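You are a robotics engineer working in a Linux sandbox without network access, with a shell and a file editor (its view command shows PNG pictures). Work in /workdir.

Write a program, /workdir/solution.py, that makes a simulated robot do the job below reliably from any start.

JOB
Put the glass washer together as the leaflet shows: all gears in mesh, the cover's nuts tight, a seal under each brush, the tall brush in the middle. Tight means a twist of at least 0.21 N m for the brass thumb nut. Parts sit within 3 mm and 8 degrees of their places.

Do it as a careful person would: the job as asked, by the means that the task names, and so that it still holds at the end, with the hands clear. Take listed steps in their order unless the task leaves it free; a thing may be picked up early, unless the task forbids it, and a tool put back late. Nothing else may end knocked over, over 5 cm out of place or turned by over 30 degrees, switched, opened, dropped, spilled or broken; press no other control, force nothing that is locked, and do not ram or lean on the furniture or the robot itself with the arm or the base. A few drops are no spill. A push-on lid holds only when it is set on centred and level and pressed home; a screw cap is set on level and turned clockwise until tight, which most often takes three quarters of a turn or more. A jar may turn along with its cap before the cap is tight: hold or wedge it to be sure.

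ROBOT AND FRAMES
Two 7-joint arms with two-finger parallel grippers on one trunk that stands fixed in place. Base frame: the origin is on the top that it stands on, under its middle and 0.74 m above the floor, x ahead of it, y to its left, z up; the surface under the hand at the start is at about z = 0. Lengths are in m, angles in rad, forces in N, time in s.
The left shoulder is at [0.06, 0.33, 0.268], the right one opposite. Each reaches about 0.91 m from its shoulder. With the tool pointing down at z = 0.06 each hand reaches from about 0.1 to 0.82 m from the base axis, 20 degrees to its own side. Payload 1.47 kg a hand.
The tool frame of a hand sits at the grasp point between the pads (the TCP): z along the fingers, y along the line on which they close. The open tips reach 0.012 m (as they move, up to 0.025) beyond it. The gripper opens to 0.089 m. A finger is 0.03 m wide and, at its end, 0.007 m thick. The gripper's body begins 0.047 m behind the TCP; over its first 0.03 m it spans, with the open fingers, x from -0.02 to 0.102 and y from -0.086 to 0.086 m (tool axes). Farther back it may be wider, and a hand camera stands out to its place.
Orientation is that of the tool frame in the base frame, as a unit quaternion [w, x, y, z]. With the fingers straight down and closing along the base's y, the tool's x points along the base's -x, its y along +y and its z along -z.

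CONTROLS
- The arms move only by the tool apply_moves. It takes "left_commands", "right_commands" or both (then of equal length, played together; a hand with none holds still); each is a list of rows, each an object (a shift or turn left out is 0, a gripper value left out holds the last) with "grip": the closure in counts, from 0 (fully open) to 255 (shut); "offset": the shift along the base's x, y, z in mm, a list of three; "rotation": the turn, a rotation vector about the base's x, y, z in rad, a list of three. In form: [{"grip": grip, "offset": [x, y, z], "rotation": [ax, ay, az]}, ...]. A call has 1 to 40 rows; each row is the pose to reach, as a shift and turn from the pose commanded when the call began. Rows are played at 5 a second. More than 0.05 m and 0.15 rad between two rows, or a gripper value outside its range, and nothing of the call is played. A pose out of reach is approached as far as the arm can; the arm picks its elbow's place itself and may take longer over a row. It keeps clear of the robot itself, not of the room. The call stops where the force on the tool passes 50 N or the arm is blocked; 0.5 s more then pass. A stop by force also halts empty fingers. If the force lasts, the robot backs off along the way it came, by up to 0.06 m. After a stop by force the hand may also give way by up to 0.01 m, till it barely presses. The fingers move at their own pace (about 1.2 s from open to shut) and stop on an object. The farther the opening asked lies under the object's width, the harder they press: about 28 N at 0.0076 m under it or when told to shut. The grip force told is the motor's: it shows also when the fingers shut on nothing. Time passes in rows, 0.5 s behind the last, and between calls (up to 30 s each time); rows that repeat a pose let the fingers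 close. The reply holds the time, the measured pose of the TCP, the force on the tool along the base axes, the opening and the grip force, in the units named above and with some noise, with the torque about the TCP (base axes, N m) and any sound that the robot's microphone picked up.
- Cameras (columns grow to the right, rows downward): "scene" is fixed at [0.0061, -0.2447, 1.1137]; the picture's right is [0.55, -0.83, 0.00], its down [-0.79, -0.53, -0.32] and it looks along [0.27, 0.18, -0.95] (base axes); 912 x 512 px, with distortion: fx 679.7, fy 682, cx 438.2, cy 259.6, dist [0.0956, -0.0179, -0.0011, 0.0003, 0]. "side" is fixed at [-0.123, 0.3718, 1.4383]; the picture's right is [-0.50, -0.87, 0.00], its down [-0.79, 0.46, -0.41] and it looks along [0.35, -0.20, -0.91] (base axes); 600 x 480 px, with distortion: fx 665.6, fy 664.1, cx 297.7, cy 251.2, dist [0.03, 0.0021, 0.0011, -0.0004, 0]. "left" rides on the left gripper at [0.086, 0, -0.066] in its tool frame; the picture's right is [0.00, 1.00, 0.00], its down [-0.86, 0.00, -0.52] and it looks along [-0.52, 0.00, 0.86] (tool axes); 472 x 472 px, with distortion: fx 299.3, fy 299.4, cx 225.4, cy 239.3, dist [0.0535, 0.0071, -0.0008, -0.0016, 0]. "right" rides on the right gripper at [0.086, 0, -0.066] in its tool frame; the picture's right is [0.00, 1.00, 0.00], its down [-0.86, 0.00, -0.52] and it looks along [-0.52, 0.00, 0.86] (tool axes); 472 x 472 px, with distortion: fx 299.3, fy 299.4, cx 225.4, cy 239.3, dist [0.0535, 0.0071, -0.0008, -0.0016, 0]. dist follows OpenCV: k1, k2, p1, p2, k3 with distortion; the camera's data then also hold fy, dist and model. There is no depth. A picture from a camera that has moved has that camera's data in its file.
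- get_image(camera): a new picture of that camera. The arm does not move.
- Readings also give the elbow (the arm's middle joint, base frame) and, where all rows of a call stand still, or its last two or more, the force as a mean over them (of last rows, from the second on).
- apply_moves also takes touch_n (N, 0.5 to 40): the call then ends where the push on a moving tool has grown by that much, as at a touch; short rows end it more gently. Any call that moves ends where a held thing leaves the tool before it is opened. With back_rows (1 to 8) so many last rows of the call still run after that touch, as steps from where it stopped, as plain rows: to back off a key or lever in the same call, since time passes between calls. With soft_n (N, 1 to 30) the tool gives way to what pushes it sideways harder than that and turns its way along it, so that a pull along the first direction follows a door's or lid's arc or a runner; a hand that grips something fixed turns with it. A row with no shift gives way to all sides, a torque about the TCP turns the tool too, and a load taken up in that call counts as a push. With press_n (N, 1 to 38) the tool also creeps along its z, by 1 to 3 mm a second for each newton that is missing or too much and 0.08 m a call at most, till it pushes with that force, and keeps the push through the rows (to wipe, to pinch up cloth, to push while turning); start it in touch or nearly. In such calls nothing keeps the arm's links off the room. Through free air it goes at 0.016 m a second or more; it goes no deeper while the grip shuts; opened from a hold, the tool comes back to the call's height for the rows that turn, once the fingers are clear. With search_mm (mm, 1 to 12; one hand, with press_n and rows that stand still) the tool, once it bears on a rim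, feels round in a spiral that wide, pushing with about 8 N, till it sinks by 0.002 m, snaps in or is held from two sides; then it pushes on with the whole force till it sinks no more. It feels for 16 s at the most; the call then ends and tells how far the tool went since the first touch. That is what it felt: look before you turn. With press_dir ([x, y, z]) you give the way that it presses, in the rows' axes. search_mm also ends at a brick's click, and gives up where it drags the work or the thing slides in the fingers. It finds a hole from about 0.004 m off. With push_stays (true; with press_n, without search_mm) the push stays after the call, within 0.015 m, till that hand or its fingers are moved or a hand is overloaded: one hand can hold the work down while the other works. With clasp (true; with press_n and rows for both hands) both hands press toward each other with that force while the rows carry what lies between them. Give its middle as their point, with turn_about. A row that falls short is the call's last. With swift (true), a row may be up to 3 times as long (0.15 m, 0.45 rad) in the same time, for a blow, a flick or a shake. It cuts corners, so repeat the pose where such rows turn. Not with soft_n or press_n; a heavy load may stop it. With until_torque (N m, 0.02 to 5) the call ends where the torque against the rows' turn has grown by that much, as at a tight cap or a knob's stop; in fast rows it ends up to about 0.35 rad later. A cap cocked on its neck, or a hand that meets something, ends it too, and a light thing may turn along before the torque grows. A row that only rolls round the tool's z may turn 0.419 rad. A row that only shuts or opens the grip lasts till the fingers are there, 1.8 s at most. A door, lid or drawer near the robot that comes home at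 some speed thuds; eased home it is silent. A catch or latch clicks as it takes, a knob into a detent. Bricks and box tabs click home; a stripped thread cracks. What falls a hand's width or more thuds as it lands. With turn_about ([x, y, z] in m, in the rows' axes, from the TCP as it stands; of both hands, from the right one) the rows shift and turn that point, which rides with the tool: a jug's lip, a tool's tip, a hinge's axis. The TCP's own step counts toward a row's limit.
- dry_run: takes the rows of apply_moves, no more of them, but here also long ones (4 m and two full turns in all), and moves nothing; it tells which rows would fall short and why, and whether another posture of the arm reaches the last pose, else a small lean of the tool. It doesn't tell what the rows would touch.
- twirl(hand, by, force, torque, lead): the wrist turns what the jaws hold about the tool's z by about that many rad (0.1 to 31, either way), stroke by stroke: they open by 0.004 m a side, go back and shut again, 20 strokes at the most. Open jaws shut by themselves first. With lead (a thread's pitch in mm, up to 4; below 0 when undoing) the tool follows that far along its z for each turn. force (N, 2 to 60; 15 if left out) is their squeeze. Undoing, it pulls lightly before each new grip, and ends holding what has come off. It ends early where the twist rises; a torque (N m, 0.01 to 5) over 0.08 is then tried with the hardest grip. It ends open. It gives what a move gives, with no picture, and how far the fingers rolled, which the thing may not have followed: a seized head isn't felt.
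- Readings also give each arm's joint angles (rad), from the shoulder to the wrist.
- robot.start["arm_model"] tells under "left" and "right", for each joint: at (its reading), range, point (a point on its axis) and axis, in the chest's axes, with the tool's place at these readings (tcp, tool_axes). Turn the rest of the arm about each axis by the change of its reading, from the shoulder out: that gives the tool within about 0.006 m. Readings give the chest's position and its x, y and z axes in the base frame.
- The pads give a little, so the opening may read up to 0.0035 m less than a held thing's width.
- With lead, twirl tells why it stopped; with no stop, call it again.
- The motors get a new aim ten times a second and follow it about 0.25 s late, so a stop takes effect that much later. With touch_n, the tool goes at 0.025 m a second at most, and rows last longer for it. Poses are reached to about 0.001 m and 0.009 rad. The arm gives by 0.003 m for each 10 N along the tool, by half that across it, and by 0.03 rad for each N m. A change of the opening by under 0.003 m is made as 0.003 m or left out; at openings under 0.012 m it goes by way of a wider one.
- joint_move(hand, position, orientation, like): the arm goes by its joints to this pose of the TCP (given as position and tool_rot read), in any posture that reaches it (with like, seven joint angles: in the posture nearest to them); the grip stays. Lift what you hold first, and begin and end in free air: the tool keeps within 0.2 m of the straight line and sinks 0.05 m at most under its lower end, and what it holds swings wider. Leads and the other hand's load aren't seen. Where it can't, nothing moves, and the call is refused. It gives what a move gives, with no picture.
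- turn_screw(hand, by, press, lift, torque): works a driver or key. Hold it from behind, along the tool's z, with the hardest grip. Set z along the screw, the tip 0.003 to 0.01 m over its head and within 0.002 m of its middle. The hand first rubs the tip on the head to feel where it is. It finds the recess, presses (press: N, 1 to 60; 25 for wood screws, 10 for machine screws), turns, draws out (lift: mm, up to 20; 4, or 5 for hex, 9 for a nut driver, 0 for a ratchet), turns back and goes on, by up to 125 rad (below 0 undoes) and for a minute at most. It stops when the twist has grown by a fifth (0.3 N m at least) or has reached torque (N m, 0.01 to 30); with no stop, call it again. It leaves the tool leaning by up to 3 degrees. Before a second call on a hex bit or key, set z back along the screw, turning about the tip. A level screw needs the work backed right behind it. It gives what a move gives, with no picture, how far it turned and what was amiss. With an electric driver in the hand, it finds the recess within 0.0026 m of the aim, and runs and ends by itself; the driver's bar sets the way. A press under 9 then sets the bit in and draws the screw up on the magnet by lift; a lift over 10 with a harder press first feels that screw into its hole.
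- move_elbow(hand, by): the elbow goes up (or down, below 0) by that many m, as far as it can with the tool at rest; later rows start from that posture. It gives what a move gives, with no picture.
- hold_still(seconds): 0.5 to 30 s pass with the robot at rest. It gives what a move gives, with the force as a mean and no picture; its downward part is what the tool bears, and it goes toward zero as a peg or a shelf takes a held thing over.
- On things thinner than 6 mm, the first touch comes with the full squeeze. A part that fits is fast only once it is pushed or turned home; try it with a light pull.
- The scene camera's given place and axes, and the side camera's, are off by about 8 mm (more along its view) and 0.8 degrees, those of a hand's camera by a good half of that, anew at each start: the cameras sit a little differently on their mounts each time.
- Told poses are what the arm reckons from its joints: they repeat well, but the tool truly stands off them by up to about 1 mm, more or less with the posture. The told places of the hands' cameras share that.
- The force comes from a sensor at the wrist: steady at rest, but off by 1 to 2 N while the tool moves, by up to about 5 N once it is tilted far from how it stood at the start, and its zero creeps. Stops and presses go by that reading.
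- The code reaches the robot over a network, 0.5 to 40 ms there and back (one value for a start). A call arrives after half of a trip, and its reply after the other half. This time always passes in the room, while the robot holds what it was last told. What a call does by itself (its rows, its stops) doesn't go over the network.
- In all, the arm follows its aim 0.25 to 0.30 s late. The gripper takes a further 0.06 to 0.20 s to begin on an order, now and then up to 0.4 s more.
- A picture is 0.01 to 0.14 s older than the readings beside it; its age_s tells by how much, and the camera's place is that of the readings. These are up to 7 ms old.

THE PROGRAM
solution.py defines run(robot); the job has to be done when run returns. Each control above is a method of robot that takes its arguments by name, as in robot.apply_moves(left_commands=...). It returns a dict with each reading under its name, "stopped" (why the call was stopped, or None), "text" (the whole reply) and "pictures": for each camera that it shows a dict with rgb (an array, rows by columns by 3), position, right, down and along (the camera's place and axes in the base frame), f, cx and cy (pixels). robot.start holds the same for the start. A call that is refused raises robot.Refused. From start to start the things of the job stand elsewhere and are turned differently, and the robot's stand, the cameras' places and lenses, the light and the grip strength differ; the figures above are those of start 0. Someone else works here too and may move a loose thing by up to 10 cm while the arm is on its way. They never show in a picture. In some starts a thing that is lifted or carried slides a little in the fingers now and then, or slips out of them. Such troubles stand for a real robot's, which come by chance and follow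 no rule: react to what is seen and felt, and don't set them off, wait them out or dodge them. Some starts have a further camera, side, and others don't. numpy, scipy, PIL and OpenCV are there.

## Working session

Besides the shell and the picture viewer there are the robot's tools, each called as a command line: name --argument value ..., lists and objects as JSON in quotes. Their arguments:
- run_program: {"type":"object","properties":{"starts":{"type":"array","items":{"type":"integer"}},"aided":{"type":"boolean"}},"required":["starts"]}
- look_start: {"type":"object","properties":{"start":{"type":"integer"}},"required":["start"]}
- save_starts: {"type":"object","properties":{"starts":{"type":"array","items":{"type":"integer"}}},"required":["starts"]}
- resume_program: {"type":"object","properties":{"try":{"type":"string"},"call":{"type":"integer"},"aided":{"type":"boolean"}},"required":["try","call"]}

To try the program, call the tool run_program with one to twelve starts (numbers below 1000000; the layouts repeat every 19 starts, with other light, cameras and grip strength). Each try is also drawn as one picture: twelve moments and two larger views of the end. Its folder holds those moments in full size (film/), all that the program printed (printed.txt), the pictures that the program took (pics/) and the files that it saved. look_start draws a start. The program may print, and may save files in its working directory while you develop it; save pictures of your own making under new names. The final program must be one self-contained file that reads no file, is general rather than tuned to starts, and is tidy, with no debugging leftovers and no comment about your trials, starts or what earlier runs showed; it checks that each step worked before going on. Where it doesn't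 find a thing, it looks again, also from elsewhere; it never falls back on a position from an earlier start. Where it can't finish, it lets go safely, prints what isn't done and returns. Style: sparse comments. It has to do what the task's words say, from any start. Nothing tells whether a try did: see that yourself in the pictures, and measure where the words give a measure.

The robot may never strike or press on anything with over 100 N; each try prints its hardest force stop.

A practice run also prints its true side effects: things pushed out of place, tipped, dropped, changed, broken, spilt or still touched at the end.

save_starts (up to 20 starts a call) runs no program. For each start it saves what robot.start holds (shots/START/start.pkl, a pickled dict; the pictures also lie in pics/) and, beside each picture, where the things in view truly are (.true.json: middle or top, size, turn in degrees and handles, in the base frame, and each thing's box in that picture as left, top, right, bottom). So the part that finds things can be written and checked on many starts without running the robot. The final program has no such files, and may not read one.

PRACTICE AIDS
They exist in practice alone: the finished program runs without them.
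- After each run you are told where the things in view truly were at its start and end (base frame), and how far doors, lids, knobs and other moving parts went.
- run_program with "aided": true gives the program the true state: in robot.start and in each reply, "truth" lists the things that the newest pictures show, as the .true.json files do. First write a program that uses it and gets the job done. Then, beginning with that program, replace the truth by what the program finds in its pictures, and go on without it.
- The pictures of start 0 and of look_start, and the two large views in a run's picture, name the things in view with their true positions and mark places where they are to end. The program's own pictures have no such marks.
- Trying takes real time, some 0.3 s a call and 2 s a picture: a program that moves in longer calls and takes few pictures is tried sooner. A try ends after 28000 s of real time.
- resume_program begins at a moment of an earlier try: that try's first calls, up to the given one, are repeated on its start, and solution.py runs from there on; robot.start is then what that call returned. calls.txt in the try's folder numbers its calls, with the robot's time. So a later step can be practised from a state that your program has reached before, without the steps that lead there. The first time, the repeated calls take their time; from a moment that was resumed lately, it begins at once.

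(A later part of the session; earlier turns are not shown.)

```bash
cd /workdir/dev; cat near.py mock.py py e l.sh sb.sh nuts.py
```

```text
import re
out=[]
for d in sorted(glob.glob('/workdir/runs/019*')+glob.glob('/workdir/runs/02[1-9]*')):
    R=pickle.load(open(d+'/views.pkl','rb'));H={r['n']:r for r in R};n=None
    for l in open(d+'/log.txt'):
        m=re.match(r'  MEASURE (\d+) .* slack 6',l)
        if m: n=int(m[1])
        if 'take/lower' in l:
            m=re.search(r'\[(.*?)\] h(\S+)/(\S+) gap (\S+)',l);T=tool_pose(np.array(m[1].split(),float),float(m[2]),float(m[3]))
            for k,P in H[n]['parts']:
                if 'brush' in k and 20<apart(P,T)<110 and T[2,3]<60:
                    c=carry(inverse(T),P[:3,3]+UP*(KINDS[k].height-21))
                    if T[2,0]<.1 and T[2,0]>-.1: out.append((k[:2],round(c[0]),round(abs(c[1])),round(c[2]),round(float(m[4])),'HIT'*('stopped' in l),d[-2:]))
from collections import Counter
for k in ('sh','ta'):
  print(k,' '.join('(%d,%d,%d g%d)%s'%o[1:6]+'x%d'%c*(c>1) for o,c in sorted(Counter(o[:6] for o in out if o[0]==k and abs(o[1])<68 and o[2]<90).items())))
# kinematic dry test of the planner on all layouts, with perfect perception
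from off import *
import off
WALL={6:-505,14:-510,3:-560,9:-560,7:-650}
class Robot:
    class Refused(Exception):pass
    def __init__(s,n):
        s.start=pickle.load(open(f'/workdir/shots/{n}/start.pkl','rb'));s.r=dict(s.start);s.n=0;s.ext=np.zeros(3);s.worst=(0,'')
    def bind(s,job): s.job=job;s.A={a.name:a for a in job.arms};s.cmd={a.name:a.chain(a.joints[None])[0][0] for a in job.arms}
    def visit(s,h,Q):
        a=s.A[h];T,ax,pv=a.chain(Q);e=np.vstack([pv[:,3]-55*ax[:,3],pv[:,3]+15*ax[:,3]]);s.n+=1
        if s.n>2 and len(Q)>1:
            st=a.strain(Q).max()
            if st>s.worst[0]: s.worst=(round(st),h[0],s.job.to_do[0].kind.name if s.job.to_do else '-',T[a.strain(Q).argmax(),:3,3].round(),Q[a.strain(Q).argmax()].round(1))
            s.ext=np.maximum(s.ext,[e[:,1].max()+58,58-e[:,1].min(),0])
        s.r[h+'_position']=T[-1,:3,3]/1000;s.r[h+'_tool_rot']=np.roll(Rotation.from_matrix(T[-1,:3,:3]).as_quat(),1);s.r[h+'_joint angles']=Q[-1];s.r['stopped']=None
    def joint_move(s,hand,position,orientation,like):
        a=s.A[hand];G=frame(1000*np.array(position),Rotation.from_quat(np.roll(orientation,-1)).as_matrix());q,m,_=a.solve(np.array([like]),G[None],4)
        if m[0]>2: print('  unreachable',G[:3,3],m)
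        s.visit(hand,np.linspace(a.joints,q[0],20));s.cmd[hand]=G;return s.r
    def apply_moves(s,**kw):
        h='left' if 'left_commands' in kw else 'right';a=s.A[h];q=a.joints[None];Q=[];assert len(kw[h+'_commands'])<=40
        for row in kw[h+'_commands']:
            G=nudged(s.cmd[h],np.r_[row['offset'],1000*np.array(row['rotation'])]);q=a.solve(q,G[None],3)[0];Q.append(q[0])
            if 'grip' in row:
                g=WIDE*(1-row['grip']/255);w=s.job.to_do[0].kind.width if s.job.to_do else 0;w=w*(abs(g-FORK)>.01)*(abs(g-FLAT)>.01);s.r[h+'_finger_gap']=max(g,w)/1000;s.r[h+'_grip_force']=20*(g<w)
        short={11:7,25:7,36:14.8,4:5}.get(kw.get('touch_n'),0)
        if short and not (short==7 and s.job.to_do[0].kind is SEAL): G=raised(G,short);Q.append(a.solve(q,G[None],3)[0][0])
        s.cmd[h]=G;s.visit(h,np.array(Q));s.r['stopped']='touch' if short else None;s.r[h+'_ft_torque']=[0,0,.3*(0<length(row['rotation'])<.06)]
        if 'until_torque' in kw: s.r['stopped']='torque'
        return s.r
    def hold_still(s,seconds): return s.r
def layout(n):
    T=fulltruth(n);P=[p for p in T if p.kind is PINION][0];b=[p for p in T if p.kind is SHORT_BRUSH and p.position[0]>380][0];C=[p for p in T if p.kind is COVER][0]
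    R=upright(*P.position[:2],0,azimuth(b.position-P.position)-azimuth([140,194.5]));L=spun(at_height(C.pose,0),90)
    T=[p for p in T if p.kind is not SEAL]+[Part(SEAL,R@upright(70,-17+55*k,5)) for k in range(5)]
    if n==4:T.append(Part(GEAR,upright(168,-445,5)))
    if n==14:T.append(Part(SHORT_BRUSH,upright(180,590,5)))
    return T,[(R@upright(15,93),np.array([165,145])),(L@upright(-40,0),np.array([165,145]))]
for n in (map(int,sys.argv[1:]) if len(sys.argv)>1 else range(19)):
    T,trays=layout(n);r=Robot(n);job=Job(r);r.bind(job);log=[];t=time.time()
    class V: pass
    def look(a): v=V();v.tool=a.pose;v.mount=MOUNT.copy();v.channels={'glint':np.zeros((30,30),np.float32)};v.project=lambda X:X[:,:2];return v
    Arm.bear_down=lambda a,z,f,s,r:(a.line(at_height(a.aim,z+4 if f==18 else z-1)),setattr(a,"wrench",a.wrench+9));Arm.look=look;off.calibrate=lambda v,b=None:(MOUNT.copy(),b and b.pose);off.find_trays=lambda v:trays
    off.find=lambda k,v,o,*a:[p for p in T if p.kind is k];off.measure=lambda v,p,*a:(p.pose,1);off.measure_held=lambda v,l,*g:(l.pose,1)
    def wrapm(o,name,f):
        g=getattr(o,name)
        def w(*a):
            x=g(*a);m=f(x,*a)
            if m:log.append(m)
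            return x
        setattr(o,name,w)
    pg={}
    wrapm(job,'plan_grasp',lambda x,a,p,s:pg.update({(a,p):x[0]}))
    wrapm(job,'choose',lambda x,s,P:('%s%s(%d,%d)h%d/%d:%.0f'%(x[2].name[0],s.kind.name[:2].upper(),*x[3].position[:2],wrap(x[0]+azimuth(x[3].pose[:,0])),x[1],pg[x[2],x[3]])) if (x[1] and s.kind.height<50) or pg[x[2],x[3]]>9+6*(s.kind is PINION) else '')
    wrapm(job,'stroke',lambda x,*a:'st%d..%d'%tuple(x))
    for a in job.arms: wrapm(a,'route',lambda x,*g:'!%.0f%s'%(x[1],'v'*(len(x[0])>2)) if x[1]>14 else '')
    try: job.run();job.stand_clear()
    except Trouble as e: log.append('FAIL '+str(e))
    print(n,'%.0fs'%(time.time()-t),r.ext[:2].round(),int(job.bench.extent(1)),int(job.bench.extent(-1)),r.worst,' '.join(log),flush=True)
#!/bin/bash
# py < script : runs a script with off.py loaded
cd /workdir/dev; export OMP_NUM_THREADS=1 OPENBLAS_NUM_THREADS=1
f=/workdir/dev/_t$$.py; (echo "from off import *; import off"; cat) > $f; python $f "$@"; rm $f
#!/bin/bash
cd /workdir/dev; f=_e$$.py; (echo "from ed import *"; cat) > $f; python $f; rm $f
#!/bin/bash
/workdir/dev/lg.sh "$@" 2>/dev/null | sed -E 's/ M [-0-9.]+//; s/fit\///; s/ \{.stops.*//; s/: the (force on the tool changed|torque).*//'
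#!/bin/bash
# sb.sh start pattern before after
/workdir/dev/lg.sh $1 2>/dev/null | sed -E 's/ M [-0-9.]+//; s/fit\///; s/ \{.stops.*//; s/: the force on the tool changed.*//' | grep -B${3:-8} -A${4:-0} -E "PRINT.*($2)"
import re,sys,glob
for d in sorted(glob.glob(f'/workdir/runs/{sys.argv[1]}/log.txt')):
    out=''
    for l in open(d):
        m=re.match(r'(\d+) \S+ \S+ \w (\S+) \[(.*?)\] h(\S+)/.*gap (\S+) g (\S+) F .* M (\S+)',l)
        if l.startswith('PRINT') and 'nut' in l: out+=' !'+l[15:35].strip()+'!'
        if not m or 'tighten' not in m[2]: continue
        z=float(m[3].split()[2]);M=float(m[7]);g=float(m[6])
        if m[2].endswith('feel/lower'): out+=f' <{m[1]}:z{z}>'
        if m[2].endswith('roll') and g>5: out+=(' S%.0f@%d:'%(100*M,float(m[4])) if 'the torque' in l else ' %.0f'%(100*M))
    print(d.split('/')[-2],out[:int(sys.argv[2]) if len(sys.argv)>2 else 700])
```

```bash
cd /workdir/dev; ./py < near.py; cat ed.py lg.sh; cat off.py | head -80
```

```text
sh (-66,29,-61 g36) (-62,36,-61 g36) (-52,48,-63 g34) (44,70,-63 g34) (45,70,-63 g34) (45,70,-62 g34) (45,71,-63 g34) (47,69,-63 g34) (51,47,-49 g34)HIT (51,47,-48 g34)HIT (52,47,-49 g34)HIT (52,47,-49 g35)HIT (52,47,-48 g34)HIT (52,47,-47 g34)HIT (52,48,-48 g34)HITx3 (52,48,-47 g34)HIT (52,49,-48 g34)HIT (53,47,-63 g34) (53,47,-63 g35) (53,47,-50 g35)HIT (55,44,-63 g34) (55,46,-61 g37)x2 (55,47,-61 g37)x3 (55,49,-61 g37) (56,43,-62 g34)x2 (56,45,-61 g37)x5 (56,46,-61 g37)x2 (56,47,-61 g37) (57,44,-61 g37) (57,45,-61 g37) (57,46,-61 g37) (57,47,-61 g37) (58,43,-60 g37) (64,53,-63 g34) (65,52,-63 g34)x2 (66,49,-63 g34) (66,49,-62 g34) (66,51,-63 g34)x2 (67,48,-63 g34) (67,49,-62 g34) (67,50,-63 g34) (67,50,-63 g36) (67,51,-62 g35)
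ta (58,40,-103 g35) (58,42,-101 g37) (59,39,-103 g34) (59,40,-101 g37) (59,41,-101 g37)x3 (59,42,-101 g37) (60,37,-103 g33) (60,39,-101 g37)x2 (60,39,-100 g37) (60,40,-101 g37)x4 (60,41,-101 g37) (61,38,-101 g37) (61,39,-101 g36) (61,39,-100 g37) (61,40,-101 g37)x2 (61,41,-101 g37)x2 (61,42,-101 g37) (64,51,-103 g34) (65,51,-103 g34) (66,50,-103 g34) (66,51,-103 g34)x3 (66,52,-103 g34) (66,52,-102 g34) (67,48,-103 g34) (67,49,-103 g34) (67,50,-103 g34)
def sub(f,*pairs):
    f='/workdir/src/'+f if '/' not in f else f
    s=open(f).read()
    for a,b in zip(pairs[::2],pairs[1::2]):
        assert a in s,a
        s=s.replace(a,b)
    open(f,'w').write(s)
def between(f,a,b,new):
    f='/workdir/src/'+f if '/' not in f else f
    s=open(f).read();i=s.index(a);j=s.index(b,i) if b else len(s)
    open(f,'w').write(s[:i]+new+s[j:])
#!/bin/bash
# lg.sh start from to : compact log
d=$(ls -d /workdir/runs/*_start$1 | tail -1); [ -d "$1" ] && d=$1
awk -v a=${2:-0} -v b=${3:-99999} '/^[0-9]/{n=$1} n>=a&&n<=b' $d/log.txt | grep -v ROUTE | sed -E 's/ q \[[^]]*\]//; s/ \([0-9]+\)//; s/put_on\///; s/ st 0 //; s/ +/ /g; s/\[ /[/g; s/stopped in row ([0-9]+) \((left|right) hand\)/STOP\1/' | cut -c1-${W:-170}
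# offline helpers: loads src into this namespace
import glob,json,pickle,sys,time
for f in sorted(glob.glob('/workdir/src/[a-y]_*.py')): exec(compile(open(f).read(),f,'exec'))
np.set_printoptions(precision=2,suppress=True,linewidth=190)
LOGS={int(f.split('start')[1].split('/')[0]):f for f in sorted(glob.glob('/workdir/runs/00[89]_start*/log.pkl'))}
def load(f,tag=None,h=None,mount=MOUNT):
    out=[]
    for t,hh,p,r in pickle.load(open(f,'rb')):
        if (tag is None or t in tag.split()) and h in(None,hh):
            v=View(p,1000*np.array(r[hh+'_position']),1000*r[hh+'_finger_gap'],mount);v.tag=t;v.hand=hh;out.append(v)
    return out
NAMES={'glass washer base':BASE,'gear cover':COVER,'orange drive pinion':PINION,'white brush gear':GEAR,'shaft seal':SEAL,'short brush':SHORT_BRUSH}
def truth(s):
    D={}
    for f in glob.glob(f'/workdir/shots/{s%19}/pics/*.true.json'):
        j=json.load(open(f)); j=j['things'] if isinstance(j,dict) else j
        for t in j:
            c=np.array(t['centre'])*1000;k=NAMES[t['name']]
            D[tuple(c.round())]=Part(k,upright(c[0],c[1],0 if k is BASE else 5*(c[2]-k.height/2>2.5),t['yaw']))
    return list(D.values())
def tw(M):
    D=inverse(MOUNT)@M;return np.r_[D[:3,3],1000*turn_between(np.eye(4),D)]
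def overlay(v,parts,S=2,crop=None,hand=True,text=''):
    im=cv2.resize(np.clip(v.rgb[:,:,::-1],0,255).astype(np.uint8),None,fx=S,fy=S,interpolation=cv2.INTER_CUBIC)
    L=v.layers(parts)
    for pcs,pose in [(p.kind.pieces,p.pose) for p in parts]+hand*[(finger_pieces(v.gap),v.tool)]:
        z=pose[2,3]
        for pc,X,p,n in v.outlines(pcs,inverse(v.camera)@pose,z,L):
            l=z+pc.level;free=(sample(L,p+2*n,np.inf)<l-.05)&(sample(L,p-1.5*n,np.inf)<l+.05)
            for q in p[free]: cv2.circle(im,tuple(int(a) for a in (q+.5)*S),int(S>3),(255,0,255) if pc.contrast else (255,255,0),-1)
    if crop is not None:
        c=v.project(np.array([crop[0]],float))[0]*S;im=cv2.getRectSubPix(im,(crop[1],)*2,tuple(float(a) for a in np.clip(c,0,472*S-1)))
    im=im[::-1,::-1].copy();cv2.putText(im,text,(4,16),0,.55,(0,255,255),2);return im
def mont(ims,cols,out='/tmp/a.png'):
    ims=list(ims)
    while len(ims)%cols: ims.append(ims[0]*0)
    cv2.imwrite(out,np.vstack([np.hstack(ims[i:i+cols]) for i in range(0,len(ims),cols)]))
def fulltruth(s):
    T=truth(s);P=[p for p in T if p.kind is PINION][0];b=[p for p in T if p.kind is SHORT_BRUSH and p.position[0]>380][0]
    a=azimuth(b.position-P.position)-azimuth([140,194.5]);u=toward(a-90)
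    return T+[Part(NUT,frame(b.position+u*d)) for d in(72,128)]+[Part(TALL_BRUSH,frame(b.position+u*200))]
try: MOUNTS=pickle.load(open('/workdir/dev/mounts.pkl','rb'))
except Exception: pass
KINDS={k.name:k for k in (BASE,PINION,GEAR,COVER,NUT,SEAL,SHORT_BRUSH,TALL_BRUSH)}
def _part(p): return p and Part(KINDS[p[0]],p[1])
def rundir(s): return s if isinstance(s,str) else sorted(glob.glob(f'/workdir/runs/*_start{s}'))[-1]
def views(s,ns=None,tag=None):
    d=rundir(s);out={}
    fs=sorted((f[:-4] for f in glob.glob(d+'/pics/*.png') if '/000_' not in f and f.endswith(('left.png','right.png'))),key=lambda f:int(f.split('/')[-1].split('_')[0]))
    R=pickle.load(open(d+'/views.pkl','rb'))
    for f,r in zip(fs[-len(R):],R):
        if (ns is not None and r['n'] not in ns) or (tag and tag not in r['tag']): continue
        try: p=json.load(open(f+'.json'))
        except FileNotFoundError: print('no',f);continue
        p['rgb']=cv2.imread(f+'.png')[:,:,::-1]
        v=View(p,r['position'],r['gap'],r['mount']);v.n=r['n'];v.tag=r['tag'];v.hand=r['hand'];v.r=r
        v.parts=[_part(q) for q in r['parts']];v.load=_part(r['load']);v.fitted=[_part(q) for q in r['fitted']];v.trays=r['trays'];out[v.n]=v
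    return out
```

```bash
cd /workdir/dev; W=220 ./sb.sh 87 'met something' 6 0 | head -30; python nuts.py '021*' 400; ./py 021 < seals.py | tail -15
```

```text
507 743.7 r fetch/take/travel [390.9 -170.5 70.1] h-50.1/0.0 gap 33.6 g 0.0 F [-0.1 0.2 0.3] 
508 744.8 r fetch/take [391.5 -170.1 70.2] h-50.1/0.0 gap 33.6 g 0.1 F [0.2 -0.1 0.6] 
 MEASURE 509 seal slack 6 [391.27 -169.31 5. ] moved [-0.42 0.49] 0.00 share 0.91
 MEASURE 509 seal slack 18 [391.27 -169.31 5. ] moved [-0.42 0.49] 0.00 share 0.91
510 745.7 r fetch/take/settle [391.6 -169.3 65.5] h-50.0/0.0 gap 33.6 g 0.1 F [0.3 0.3 0.5] 
511 747.5 r fetch/take/lower [392. -169.5 46.8] h-50.1/0.1 gap 33.6 g 0.0 F [-0.1 0.7 1.2]STOP6
PRINT Setback: the fingers met something at the seal
--
524 768.8 r fetch/take/travel [391.4 -169.4 70.1] h-50.1/-0.1 gap 34.0 g 0.2 F [0.1 -0.2 0.7] 
525 769.8 r fetch/take [391.4 -169.3 70.2] h-50.1/-0.1 gap 34.0 g 0.1 F [0.2 -0.2 0.9] 
 MEASURE 526 seal slack 6 [391.39 -169.35 5. ] moved [-0.14 0.02] 0.00 share 0.90
 MEASURE 526 seal slack 18 [391.39 -169.35 5. ] moved [-0.14 0.01] 0.00 share 0.90
527 770.8 r fetch/take/settle [392. -169.4 64.9] h-50.1/-0.1 gap 34.0 g 0.0 F [0.4 0. 0.8] 
528 772.5 r fetch/take/lower [392. -168.9 47.4] h-50.1/0.1 gap 34.0 g 0.1 F [0. 0. 0.6]STOP6
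PRINT Setback: the fingers met something at the seal
--
540 792.5 r fetch/take/travel [391.4 -169.7 69.8] h-49.9/-0.3 gap 34.0 g 0.0 F [0.1 -0.2 0.9] 
541 793.5 r fetch/take [391.4 -169.6 69.8] h-49.9/-0.3 gap 34.0 g 0.0 F [-0.1 0.2 1. ] 
 MEASURE 542 seal slack 6 [391.34 -169.5 5. ] moved [0.01 -0. ] -0.00 share 0.92
 MEASURE 542 seal slack 18 [391.34 -169.5 5. ] moved [0.01 -0.01] -0.00 share 0.92
543 794.5 r fetch/take/settle [391.7 -169.3 65.5] h-49.9/-0.2 gap 34.0 g 0.0 F [0. -0.1 1. ] 
544 796.2 r fetch/take/lower [391.5 -169.3 47.1] h-49.9/-0.2 gap 34.0 g 0.1 F [-0.1 0.4 1.5]STOP6
PRINT Setback: the fingers met something at the seal
--
556 815.5 r fetch/take/travel [391. -169.4 69.4] h-49.8/-0.2 gap 34.0 g 0.0 F [-0.4 0.1 0.9] 
557 816.5 r fetch/take [391.6 -169.3 70.1] h-49.8/-0.2 gap 34.0 g 0.0 F [0.1 0.1 0.8] 
 MEASURE 558 seal slack 6 [391.57 -169.37 5. ] moved [0.26 0.07] 0.00 share 0.91
 MEASURE 558 seal slack 18 [391.57 -169.37 5. ] moved [0.26 0.07] 0.00 share 0.91
559 817.5 r fetch/take/settle [391.7 -169.3 65. ] h-49.8/-0.2 gap 34.0 g 0.1 F [0.2 0. 0.7] 
560 819.2 r fetch/take/lower [392.2 -168.9 47.2] h-49.8/-0.1 gap 34.0 g 0.2 F [-0.2 0.1 1.2]STOP6
021_start69  0 0 1 1 1 -1 -1 -1 S-30@41: 38 1 1 2 3 2 4 4 4 S-33@107: -3 -3 33
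021_start70  -1 2 1 3 1 -2 -2 1 S-33@148: 27 -1 -2 3 2 2 1 2 -1 S-30@76: 36
021_start71  1 3 1 1 2 -1 -1 3 S10@121: S7@121: 1 4 4 1 0 2 -1 -1 S-22@102: 27
021_start72  3 1 2 3 3 3 -2 -2 S-2@90: 1 3 6 9 17 14 25 3 2 -1 0 2 3 3 3 -1 -2 S-24@21: 25 S-29@17:
021_start73  2 2 2 2 2 -3 -3 -3 S-34@90: 29 2 2 2 2 3 2 2 4 S2@145: S2@144:
021_start74  -1 3 0 3 2 4 3 3 S-18@101: 29 3 3 2 3 3 3 3 2 S-21@107: 23 29
021_start75  -3 0 0 1 1 1 1 0 S-12@77: 8 2 2 -6 -8 13 17 16 21 S15@48: !the nut slipped out! -3 -2 -1 -1 -1 1 -3 1 S-3@85: S-3@85:
021_start77  0 -1 0 -1 3 2 -3 -2 S-3@72: 2 2 2 3 8 18 18 27 2 3 2 2 3 2 2 2 1 2 3 0 0 2 1 S-25@-14: 34
021_start80  3 -1 -2 0 0 2 -3 -3 S1@83: 1 2 1 8 13 18 23 S-6@60: -1 0 1 1 1 -2 -3 -4 S-23@92: 29
021_start82  2 1 2 2 2 3 -3 2 S-2@116: 3 2 -2 -3 -1 15 25 S-22@95: 0 2 2 -3 -1 -2 -3 -4 S-24@94: 33
021_start86  1 -1 -2 0 0 -2 -1 2 S-3@-20: 2 2 -4 11 17 S-8@-36: 2 2 2 0 -1 -1 -1 3 S-27@81: 22 29
021_start87  -1 -1 2 1 0 -2 -2 -2 S-1@81: -2 0 2 6 -1 7 8 17 29 2 2 2 -1 2 3 -3 1 S-22@72: 36
80 452 h62/-0 gap 23.2 7.2 held [0.  0.1] off [-0.3 -0.2] nom [ 0.3 -0.1] z 158.5 dz -0.2 169.0/0 167.2/0 165.5/3 164.6/7 162.7/8 161.7/12 158.8/10
80 491 h87/15 gap 20.9 2.8 held [ 0.1 -0.2] off [35.7 -0.1] nom [36.2 -0.1] z 162.1 dz -1.0 169.7/0 167.4/0 165.8/3 163.4/5 162.2/8 159.8/8
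82 334 h77/0 gap 20.8 3.4 held [-0.   0.4] off [ 0.3 -0.1] nom [0.6 0. ] z 159.3 dz -0.1 169.9/-0 166.7/0 164.8/2 163.5/5 162.4/7 159.1/7
82 370 h62/0 gap 20.0 4.1 held [-0. -0.] off [0.  0.1] nom [-0.3  0. ] z 159.6 dz 0.0 169.7/-0 167.2/-0 166.7/3 165.0/5 163.9/7 162.6/11 161.7/13 159.4/12
82 408 h72/0 gap 20.8 2.4 held [-0.   0.3] off [0.6 0. ] nom [ 1.3 -0.1] z 159.4 dz 0.0 170.1/-0 167.9/0 165.7/2 163.5/4 162.6/7 159.6/6
82 446 h78/-0 gap 21.3 3.6 held [-0.   0.2] off [-0.4 -0.4] nom [ 0.1 -0.4] z 159.3 dz -0.1 169.1/0 167.3/1 166.4/4 164.8/7 164.7/11 163.0/12 162.8/15 162.3/18
82 486 h67/15 gap 20.0 3.6 held [ 0.  -0.1] off [34.5 -0.1] nom [34.9 -0.1] z 161.5 dz -0.1 170.4/0 166.7/-0 165.8/2 163.8/4 162.5/7 159.0/7
86 360 h51/-0 gap 23.6 6.4 held [-0.  -0.3] off [ 0.4 -0.1] nom [ 0.6 -0.2] z 158.9 dz -0.8 170.0/1 166.9/1 165.9/5 165.3/8 164.8/11 162.5/12 160.5/13
86 396 h50/0 gap 22.8 6.2 held [ 0.  -0.1] off [ 1.7 -0.1] nom [ 1.5 -0.2] z 158.9 dz -0.2 169.4/1 167.0/2 166.5/6 165.5/9 164.7/12 164.8/19 162.3/18 160.5/18
86 434 h96/0 gap 22.1 2.9 held [ 0.  -0.2] off [0.6 0.2] nom [ 0.2 -0. ] z 159.0 dz -0.1 170.0/1 167.0/2 166.1/5 165.0/7 163.5/10 163.1/15 161.6/15 159.6/13
86 472 h51/0 gap 21.6 3.5 held [-0.  0.] off [ 0.5 -0.1] nom [0.2 0. ] z 159.1 dz -0.1 170.0/1 167.2/1 166.0/5 165.2/7 164.0/13 163.1/14 163.0/17 159.7/16
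86 512 h31/0 gap 23.2 5.7 held [-0. -0.] off [1.  0.1] nom [0.9 0.1] z 159.2 dz -0.1 169.8/1 166.7/1 166.2/6 165.4/7 164.7/12 163.4/14 163.2/18 160.3/16
87 381 h10/0 gap 19.6 4.6 held [ 0.  -0.4] off [ 1.9 -0.1] nom [1.  0.3] z 160.0 dz -1.4 169.9/0 168.0/3 166.7/5 165.8/9 164.4/11 163.9/16 162.4/16 159.6/18
87 427 h40/-0 gap 23.6 7.6 held [0. 0.] off [0.  0.2] nom [-1.2  0.5] z 159.7 dz -0.3 169.8/1 167.8/3 166.4/5 165.5/9 164.6/11 164.0/15 162.0/16 160.2/16
87 470 h60/0 gap 23.6 6.8 held [0.  0.5] off [0.7 0.1] nom [0.  0.3] z 159.8 dz 0.0 170.0/1 167.8/3 166.6/5 166.1/10 163.8/10 163.3/14 161.3/12 160.4/14
```

```bash
cd /workdir; for s in 71 73 75 86; do echo == $s; grep -E "screw_down|feel_nut/lower" runs/021_start$s/log.txt | sed -E 's/ q \[[^]]*\]//; s/ \([0-9]+\)//; s/fit\/tighten\///; s/ st [0-9]+//; s/ +/ /g; s/\{.*//' | grep -E -B1 -A4 "the torque" | cut -c1-230; done
```

```text
== 71
312 488.8 r screw_down/grip [296.2 249.4 103.7] h-151.4/-0.1 gap 27.4 g 27.5 F [-0.3 -0.1 -0.7] M 0.03 
313 490.4 r screw_down/roll [296.4 248.8 103.4] h121.8/-0.0 gap 27.0 g 28.0 F [-0.2 -1.6 -0.6] M 0.10 stopped in row 6 (right hand): the torque grew by the amount asked; the commanded pose is now the measured one 
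314 491.2 r screw_down/roll [296.3 249.1 103.4] h121.4/0.1 gap 27.0 g 28.2 F [-0.6 -0.5 -1.3] M 0.07 stopped in row 1 (right hand): the torque grew by the amount asked; the commanded pose is now the measured one 
319 496.8 r feel_nut/lower [296.6 249.4 113.9] h121.4/0.0 gap 16.7 g 0.0 F [ 0. -0.6 -0.6] M 0.02 stopped in row 5 (right hand): the force on the tool changed by as much as was asked; the commanded pose now lies on the row's lin 
342 526.0 r feel_nut/lower [290.6 43.6 119.9] h63.4/-0.1 gap 16.3 g 0.0 F [-0.7 -1.4 -0.3] M 0.01 stopped in row 5 (right hand): the force on the tool changed by as much as was asked; the commanded pose now lies on the row's lin 
346 531.4 r screw_down/roll [290.8 43.9 108.5] h-166.1/0.2 gap 36.5 g 0.0 F [-0.3 -0.6 -1. ] M 0.02 
347 532.5 r screw_down/grip [290.8 43.5 108.4] h-166.7/0.2 gap 25.8 g 28.0 F [-0.2 -2.1 -1.1] M 0.03 
--
379 600.0 r screw_down/grip [290.6 43.6 103.3] h-166.3/-0.1 gap 25.8 g 27.9 F [ 0.9 -2.4 -0.9] M 0.01 
380 601.6 r screw_down/roll [290.7 43.7 103.1] h102.5/-0.1 gap 25.8 g 27.7 F [ 0. 0.8 -0.8] M -0.22 stopped in row 6 (right hand): the torque grew by the amount asked; the commanded pose is now the measured one 
381 602.4 r screw_down/roll [290.6 44. 103.1] h100.3/-0.1 gap 25.8 g 27.4 F [ 0. -0.5 -0.8] M 0.27 
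386 608.2 r feel_nut/lower [290.9 43.5 114.2] h99.8/-0.1 gap 16.3 g 0.1 F [-0.3 -0.8 -0.1] M 0.02 stopped in row 5 (right hand): the force on the tool changed by as much as was asked; the commanded pose now lies on the row's lin 
== 73
266 419.9 r screw_down/grip [349.6 27.9 103.1] h-174.6/0.0 gap 26.0 g 27.7 F [ 1.1 -1. 0.9] M 0.00 
267 421.6 r screw_down/roll [349.2 28.3 102.9] h90.8/0.0 gap 26.0 g 27.8 F [0.1 2.4 0.5] M -0.34 stopped in row 6 (right hand): the torque grew by the amount asked; the commanded pose is now the measured one 
268 422.3 r screw_down/roll [349.2 27.9 102.9] h89.0/0.0 gap 26.0 g 27.9 F [2.3 1.9 0. ] M 0.29 
274 428.9 r feel_nut/lower [349.8 28.3 114.1] h88.5/-0.0 gap 16.4 g 0.0 F [ 0.4 -0.1 0.8] M 0.01 stopped in row 5 (right hand): the force on the tool changed by as much as was asked; the commanded pose now lies on the row's lin 
297 456.0 r feel_nut/lower [ 331.5 -176.9 120.1] h30.2/0.1 gap 16.4 g 0.2 F [ 0.1 -0.1 0.6] M 0.00 stopped in row 5 (right hand): the force on the tool changed by as much as was asked; the commanded pose now lies on the row's lin 
301 461.4 r screw_down/roll [ 331.6 -177.1 108.3] h160.3/-0.1 gap 36.4 g 0.0 F [ 0.2 -0.1 0.2] M -0.01 
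--
334 531.7 r screw_down/grip [ 331.6 -177.3 103.2] h160.3/-0.1 gap 27.3 g 27.8 F [-1. -2.1 1.9] M 0.00 
335 532.6 r screw_down/roll [ 330.9 -177. 103.1] h145.4/-0.2 gap 26.8 g 27.9 F [-0.6 -0.1 0.5] M 0.02 stopped in row 3 (right hand): the torque grew by the amount asked; the commanded pose is now the measured one 
336 533.5 r screw_down/roll [ 331.4 -177.4 103.1] h144.7/-0.1 gap 26.8 g 28.0 F [ 0. -0.9 0.5] M 0.02 stopped in row 1 (right hand): the torque grew by the amount asked; the commanded pose is now the measured one 
342 539.9 r feel_nut/lower [ 331.7 -175.7 114.3] h144.7/0.0 gap 16.4 g 0.1 F [-0.5 -0.1 1.2] M 0.01 stopped in row 5 (right hand): the force on the tool changed by as much as was asked; the commanded pose now lies on the row's lin
== 75
246 386.9 r screw_down/grip [462. 121.1 103.1] h174.8/-0.1 gap 27.6 g 27.5 F [0.6 1.7 0.4] M -0.01 
247 388.6 r screw_down/roll [461.5 119.9 102.5] h77.1/0.2 gap 27.6 g 27.7 F [-2.7 -1. 0.7] M -0.12 stopped in row 6 (right hand): the torque grew by the amount asked; the commanded pose is now the measured one 
248 389.4 r screw_down/roll [461.6 120.4 102.5] h74.7/-0.1 gap 27.6 g 27.8 F [-2.8 -2.6 1.5] M 0.08 
249 390.1 r screw_down/roll [461.5 120.3 102.5] h71.8/0.0 gap 27.2 g 28.0 F [-1.7 -0.4 0.1] M 0.02 
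250 390.9 r screw_down/roll [461.8 120.8 102.6] h68.7/0.0 gap 27.2 g 27.7 F [-1.1 0.2 0.2] M 0.02 
251 391.7 r screw_down/roll [461.8 120.7 102.6] h65.7/-0.0 gap 26.8 g 28.9 F [-0.8 -0.4 0.3] M -0.06 
--
256 395.6 r screw_down/roll [461.8 120.9 102.5] h51.1/0.0 gap 26.0 g 28.6 F [-0.2 -0.4 -0.3] M 0.21 
257 396.6 r screw_down/roll [461.8 120.9 102.5] h48.5/0.0 gap 26.0 g 27.4 F [-0.5 -0.3 0.5] M 0.15 stopped in row 1 (right hand): the torque grew by the amount asked; the commanded pose is now the measured one 
262 402.4 r feel_nut/lower [461.8 121. 114.6] h48.5/0.0 gap 16.4 g 0.0 F [-0.7 -1.3 2.2] M -0.03 stopped in row 5 (right hand): the force on the tool changed by as much as was asked; the commanded pose now lies on the row's lin 
305 462.3 r feel_nut/lower [257. 140.5 120.6] h59.6/0.1 gap 16.4 g 0.4 F [-0.5 -1. 0.8] M -0.03 stopped in row 5 (right hand): the force on the tool changed by as much as was asked; the commanded pose now lies on the row's lin 
309 467.4 r screw_down/roll [257. 140.6 109.2] h-170.2/-0.1 gap 36.0 g 0.0 F [-0.3 -0.4 0.4] M -0.02 
310 468.8 r screw_down/grip [257.1 140.4 109.2] h-170.2/-0.1 gap 26.8 g 27.7 F [-0.2 -1.6 0.7] M 0.01 
--
342 536.0 r screw_down/grip [256.6 140.4 103.5] h-170.4/-0.1 gap 27.2 g 28.3 F [-0.6 -1.9 1.2] M 0.01 
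343 537.8 r screw_down/roll [256.8 140.8 103.4] h85.2/-0.2 gap 26.8 g 27.6 F [-0.6 -0.7 0.4] M -0.03 stopped in row 7 (right hand): the torque grew by the amount asked; the commanded pose is now the measured one 
344 538.7 r screw_down/roll [256.8 140.9 103.4] h85.0/-0.1 gap 26.8 g 27.7 F [-1. -0.4 0.1] M -0.03 stopped in row 1 (right hand): the torque grew by the amount asked; the commanded pose is now the measured one 
349 544.5 r feel_nut/lower [256.9 140.7 114.6] h85.0/-0.1 gap 16.8 g 0.1 F [-0.3 -0.6 0.5] M -0.02 stopped in row 5 (right hand): the force on the tool changed by as much as was asked; the commanded pose now lies on the row's lin 
== 86
261 407.6 r screw_down/grip [146.7 30.4 102.7] h160.7/0.1 gap 28.1 g 28.4 F [-0.2 -1.4 1. ] M 0.02 
262 410.1 r screw_down/roll [146.8 30.3 102.2] h-20.4/0.1 gap 26.0 g 28.0 F [ 1.6 -0.5 0.8] M -0.03 stopped in row 11 (right hand): the torque grew by the amount asked; the commanded pose is now the measured one 
263 410.9 r screw_down/roll [146.8 30.3 102.2] h-23.7/0.1 gap 26.0 g 27.8 F [ 0.2 -0.6 0.8] M 0.02 
264 411.7 r screw_down/roll [146.9 30.2 102.1] h-26.2/0.1 gap 26.0 g 28.0 F [-0.1 -0.6 0.7] M 0.02 
265 412.5 r screw_down/roll [146.9 30.2 102.1] h-29.5/0.1 gap 26.0 g 28.3 F [ 0.4 -1. 1.1] M -0.04 
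266 413.2 r screw_down/roll [146.9 30.1 102.1] h-32.2/0.2 gap 26.0 g 28.1 F [-0.6 -0.8 0.5] M 0.11 
267 414.0 r screw_down/roll [146.8 30.1 102.1] h-35.2/0.3 gap 26.0 g 27.8 F [-0.3 0.2 0.4] M 0.17 
268 414.8 r screw_down/roll [146.8 30.1 102.1] h-36.0/0.3 gap 26.0 g 27.3 F [-0.8 -1.5 1.9] M -0.08 stopped in row 1 (right hand): the torque grew by the amount asked; the commanded pose is now the measured one 
273 421.0 r feel_nut/lower [146.5 30.6 114.1] h-35.4/0.1 gap 16.3 g 0.5 F [ 0. -0.6 1.6] M 0.00 stopped in row 5 (right hand): the force on the tool changed by as much as was asked; the commanded pose now lies on the row's lin 
298 451.9 r feel_nut/lower [339. 102.9 120.2] h45.8/-0.1 gap 16.1 g 0.0 F [ 0.3 -0.4 1.4] M 0.01 stopped in row 5 (right hand): the force on the tool changed by as much as was asked; the commanded pose now lies on the row's lin 
302 457.4 r screw_down/roll [339.4 102.6 108.6] h175.8/0.0 gap 36.4 g 0.2 F [ 0.1 -0.1 1. ] M 0.00 
303 458.6 r screw_down/grip [338.8 103.1 108.5] h175.8/-0.1 gap 26.0 g 27.9 F [0.6 1. 0.5] M 0.00 
--
335 526.0 r screw_down/grip [338.8 103.1 103. ] h175.9/-0.1 gap 26.8 g 28.4 F [0. 0.6 0.6] M -0.02 
336 527.7 r screw_down/roll [338.9 102.3 102.5] h81.9/0.2 gap 26.0 g 28.1 F [-1.1 -0.9 0.7] M -0.27 stopped in row 6 (right hand): the torque grew by the amount asked; the commanded pose is now the measured one 
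337 528.5 r screw_down/roll [338.9 102.7 102.5] h80.2/0.1 gap 26.0 g 27.9 F [ 0.5 -2.8 1.2] M 0.22 
338 529.3 r screw_down/roll [338.9 102.7 102.5] h77.7/0.1 gap 26.0 g 28.2 F [ 1.2 -1.6 0.8] M 0.29 
345 536.5 r feel_nut/lower [339.1 102.9 114. ] h76.6/0.0 gap 16.3 g 0.0 F [-0.2 -0.9 1.8] M 0.01 stopped in row 5 (right hand): the force on the tool changed by as much as was asked; the commanded pose now lies on the row's lin 
```

```bash
cd /workdir; for d in runs/012_* runs/019_* runs/021_*; do echo -n "${d##*start}:$(grep -E 'tighten.*grip' $d/log.txt | sed -E 's/.* g ([0-9.]+) F.*/\1/' | sort -n | tail -3 | head -1) "; done; echo; cat runs/019_*/log.txt runs/021_*/log.txt | grep -oE "\{.*" | sed -E 's/[-0-9.]+/N/g' | cut -c1-150 | sort | uniq -c | sort -rn | head; cd dev; python nuts.py '019*' 300; for s in 72 74; do W=200 ./lg.sh $s | grep -B5 -A3 -E "passed|50 N|limit" | head -14; done
```

```text
38:18.1 39:22.8 41:26.9 42:0.1 43: 44:22.8 45:19.0 47:18.6 49:26.9 52:18.6 53: 54:19.1 57:23.0 58:28.0 59:21.1 60:28.1 61:28.1 62:28.3 63:28.2 64:28.3 65:28.3 66:27.2 67: 68: 69:23.1 70:28.2 71:28.0 72:28.3 73:28.3 74:28.3 75:28.2 77:28.3 80:28.1 82:28.2 86:28.4 87:28.2 
     19 {'the right tool went since the first touch': [N, N, N]}
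      2 {'right hand out of reach, approached as far as the arm can': 'row N (row N: the arm would meet the other arm; short by N m and N rad)'}
019_start57  -1 -1 2 1 1 2 -1 2 S-20@87: 32 4 3 2 0 -2 1 -2 -5 S1@151: 25 20 18 16 11 10 6 -1 -1 -4 -10 18 S-16@113:
019_start58  !the nut is not where! 3 1 0 3 1 -2 3 2 S-3@117: 2 2 3 2 15 19 19 25 S-18@90: !the fingers missed t! !the fingers missed t! !the fingers missed t! !the nut is not on it! !no nut is in sight! !no nut is in sight! !no nut is in sight! !nut, seal, seal, se!
019_start59  3 1 3 -1 3 3 -2 0 S-26@110: 18 S-18@106: 0 3 3 1 0 3 -1 3 S-27@71: -2 -8 21 S-1@62:
019_start60  2 0 1 3 2 2 -3 -3 S-5@79: 1 -3 2 -5 -5 16 15 S-20@56: 2 0 -1 3 0 3 -3 2 S-25@129: 30
019_start61  -1 0 0 0 2 1 2 -4 S-13@102: 33 2 1 2 0 2 -1 0 2 S-31@148: 29
019_start62  3 -3 1 2 2 3 3 2 S-32@107: 32 2 3 3 0 4 0 -1 3 S-20@87: 31
019_start63  0 2 -2 -1 2 -2 2 3 S-18@132: 16 25 S-24@126: 0 0 2 0 -1 3 1 -1 S-22@103: 32
019_start64  3 3 0 2 3 3 -2 -1 S-14@106: 31 2 2 3 2 3 0 1 3 -1 3 0 -3 -2 1 3 -2 S-35@162: 21 S-20@160:
019_start65  3 3 3 3 3 2 2 7 S14@-173: S8@-173: 1 2 3 2 2 3 2 6 S15@163: S13@164:
019_start66  0 3 4 2 4 1 -1 4 S-2@81: 4 3 4 7 3 18 25 S-18@60: 1 4 3 4 0 2 2 2 2 2 1 -1 5 -1 2 0 S-15@74: 37
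019_start67  !pinion, gear, gear,!
019_start68  !pinion, gear, gear,!
432 637.9 r fit/push_home/bear_down [277.6 -19. 137.1] h78.6/0.2 gap 16.8 g 0.2 F [0.5 -0.2 8.2] M 0.01 
433 639.3 r fit/push_home/bear_down [277.7 -18.8 127.3] h78.6/0.1 gap 16.8 g 0.3 F [-0.6 -2.5 9.7] M 0.02 
434 640.7 r fit/push_home/bear_down [277.9 -19.1 117.3] h78.6/0.2 gap 16.8 g 0.1 F [0.4 -0.3 8.1] M 0.01 
435 642.0 r fit/push_home/bear_down [278. -19.3 107.9] h78.6/0.2 gap 16.8 g 0.4 F [-0.3 -0.5 9.4] M 0.02 
436 643.0 r fit/push_home/bear_down [278. -19.4 107.8] h78.6/0.2 gap 17.2 g 0.6 F [-2.4 -3.9 17.4] M 0.04 
437 644.8 r fit/push_home/bear_down [278.8 -19.9 108.3] h78.6/0.2 gap 17.6 g 0.0 F [0.5 -0.4 1.8] M 0.01STOP1: the force on the tool passed its limit at 50 N (the readings are from after the stop); th
PRINT Setback: STOP1: the force on the tool passed its limit at 50 N (the readings are from after the stop); the commanded pose is now the measured one
438 646.5 r recover/let_go/rise [278.1 -19.8 210.6] h78.6/0.5 gap 17.6 g 0.0 F [0.4 -0.6 1.5] M 0.01 
439 649.3 r recover/track_washer/overview/use/park/travel [390.5 -329.2 230.4] h-0.1/-0.0 gap 17.6 g 0.1 F [0.4 -0.5 1.5] M 0.01 
440 651.6 l recover/track_washer/overview/travel [252.9 18.2 285.2] h0.1/10.2 gap 45.6 g 0.0 F [0.6 0.5 -0.9] M -0.01 
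445 637.3 r fit/push_home/bear_down [301.7 -44.5 135.6] h48.7/0.6 gap 16.8 g 0.3 F [-0.4 0.8 12. ] M 0.02 
446 638.4 r fit/push_home/bear_down [301.6 -44.5 127.5] h48.7/0.7 gap 16.8 g 0.4 F [-0.1 0.5 12.1] M 0.02 
447 639.6 r fit/push_home/bear_down [301.3 -44.1 117.9] h48.7/0.6 gap 17.2 g 0.6 F [0.2 -0.2 12.5] M 0.03 
448 640.7 r fit/push_home/bear_down [301.4 -44.3 108.8] h48.7/0.6 gap 17.2 g 0.5 F [0.6 0. 11.9] M 0.02 
449 641.5 r fit/push_home/bear_down [301.8 -44.2 108.3] h48.7/0.5 gap 17.2 g 0.6 F [-2.1 -0.7 14.8] M 0.03 
450 643.2 r fit/push_home/bear_down [301.6 -45. 108.6] h48.7/0.5 gap 18.0 g 0.1 F [-1.8 -2.4 3.7] M 0.05STOP1: the force on the tool passed its limit at 50 N (the readings are from after the stop); th
PRINT Setback: STOP1: the force on the tool passed its limit at 50 N (the readings are from after the stop); the commanded pose is now the measured one
451 644.9 r recover/let_go/rise [300.9 -44.4 210.1] h48.7/0.5 gap 15.2 g 0.0 F [-0.1 0.2 -0.8] M 0.02 
452 646.9 r recover/track_washer/overview/use/park/travel [389.8 -330.5 230.1] h0.2/-0.1 gap 15.2 g 0.1 F [-0.3 0.3 -0.8] M 0.02 
453 649.1 l recover/track_washer/overview/travel [302.9 9.2 284.7] h0.0/9.9 gap 45.6 g 0.0 F [-0.1 0. 0.7] M -0.01 
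```

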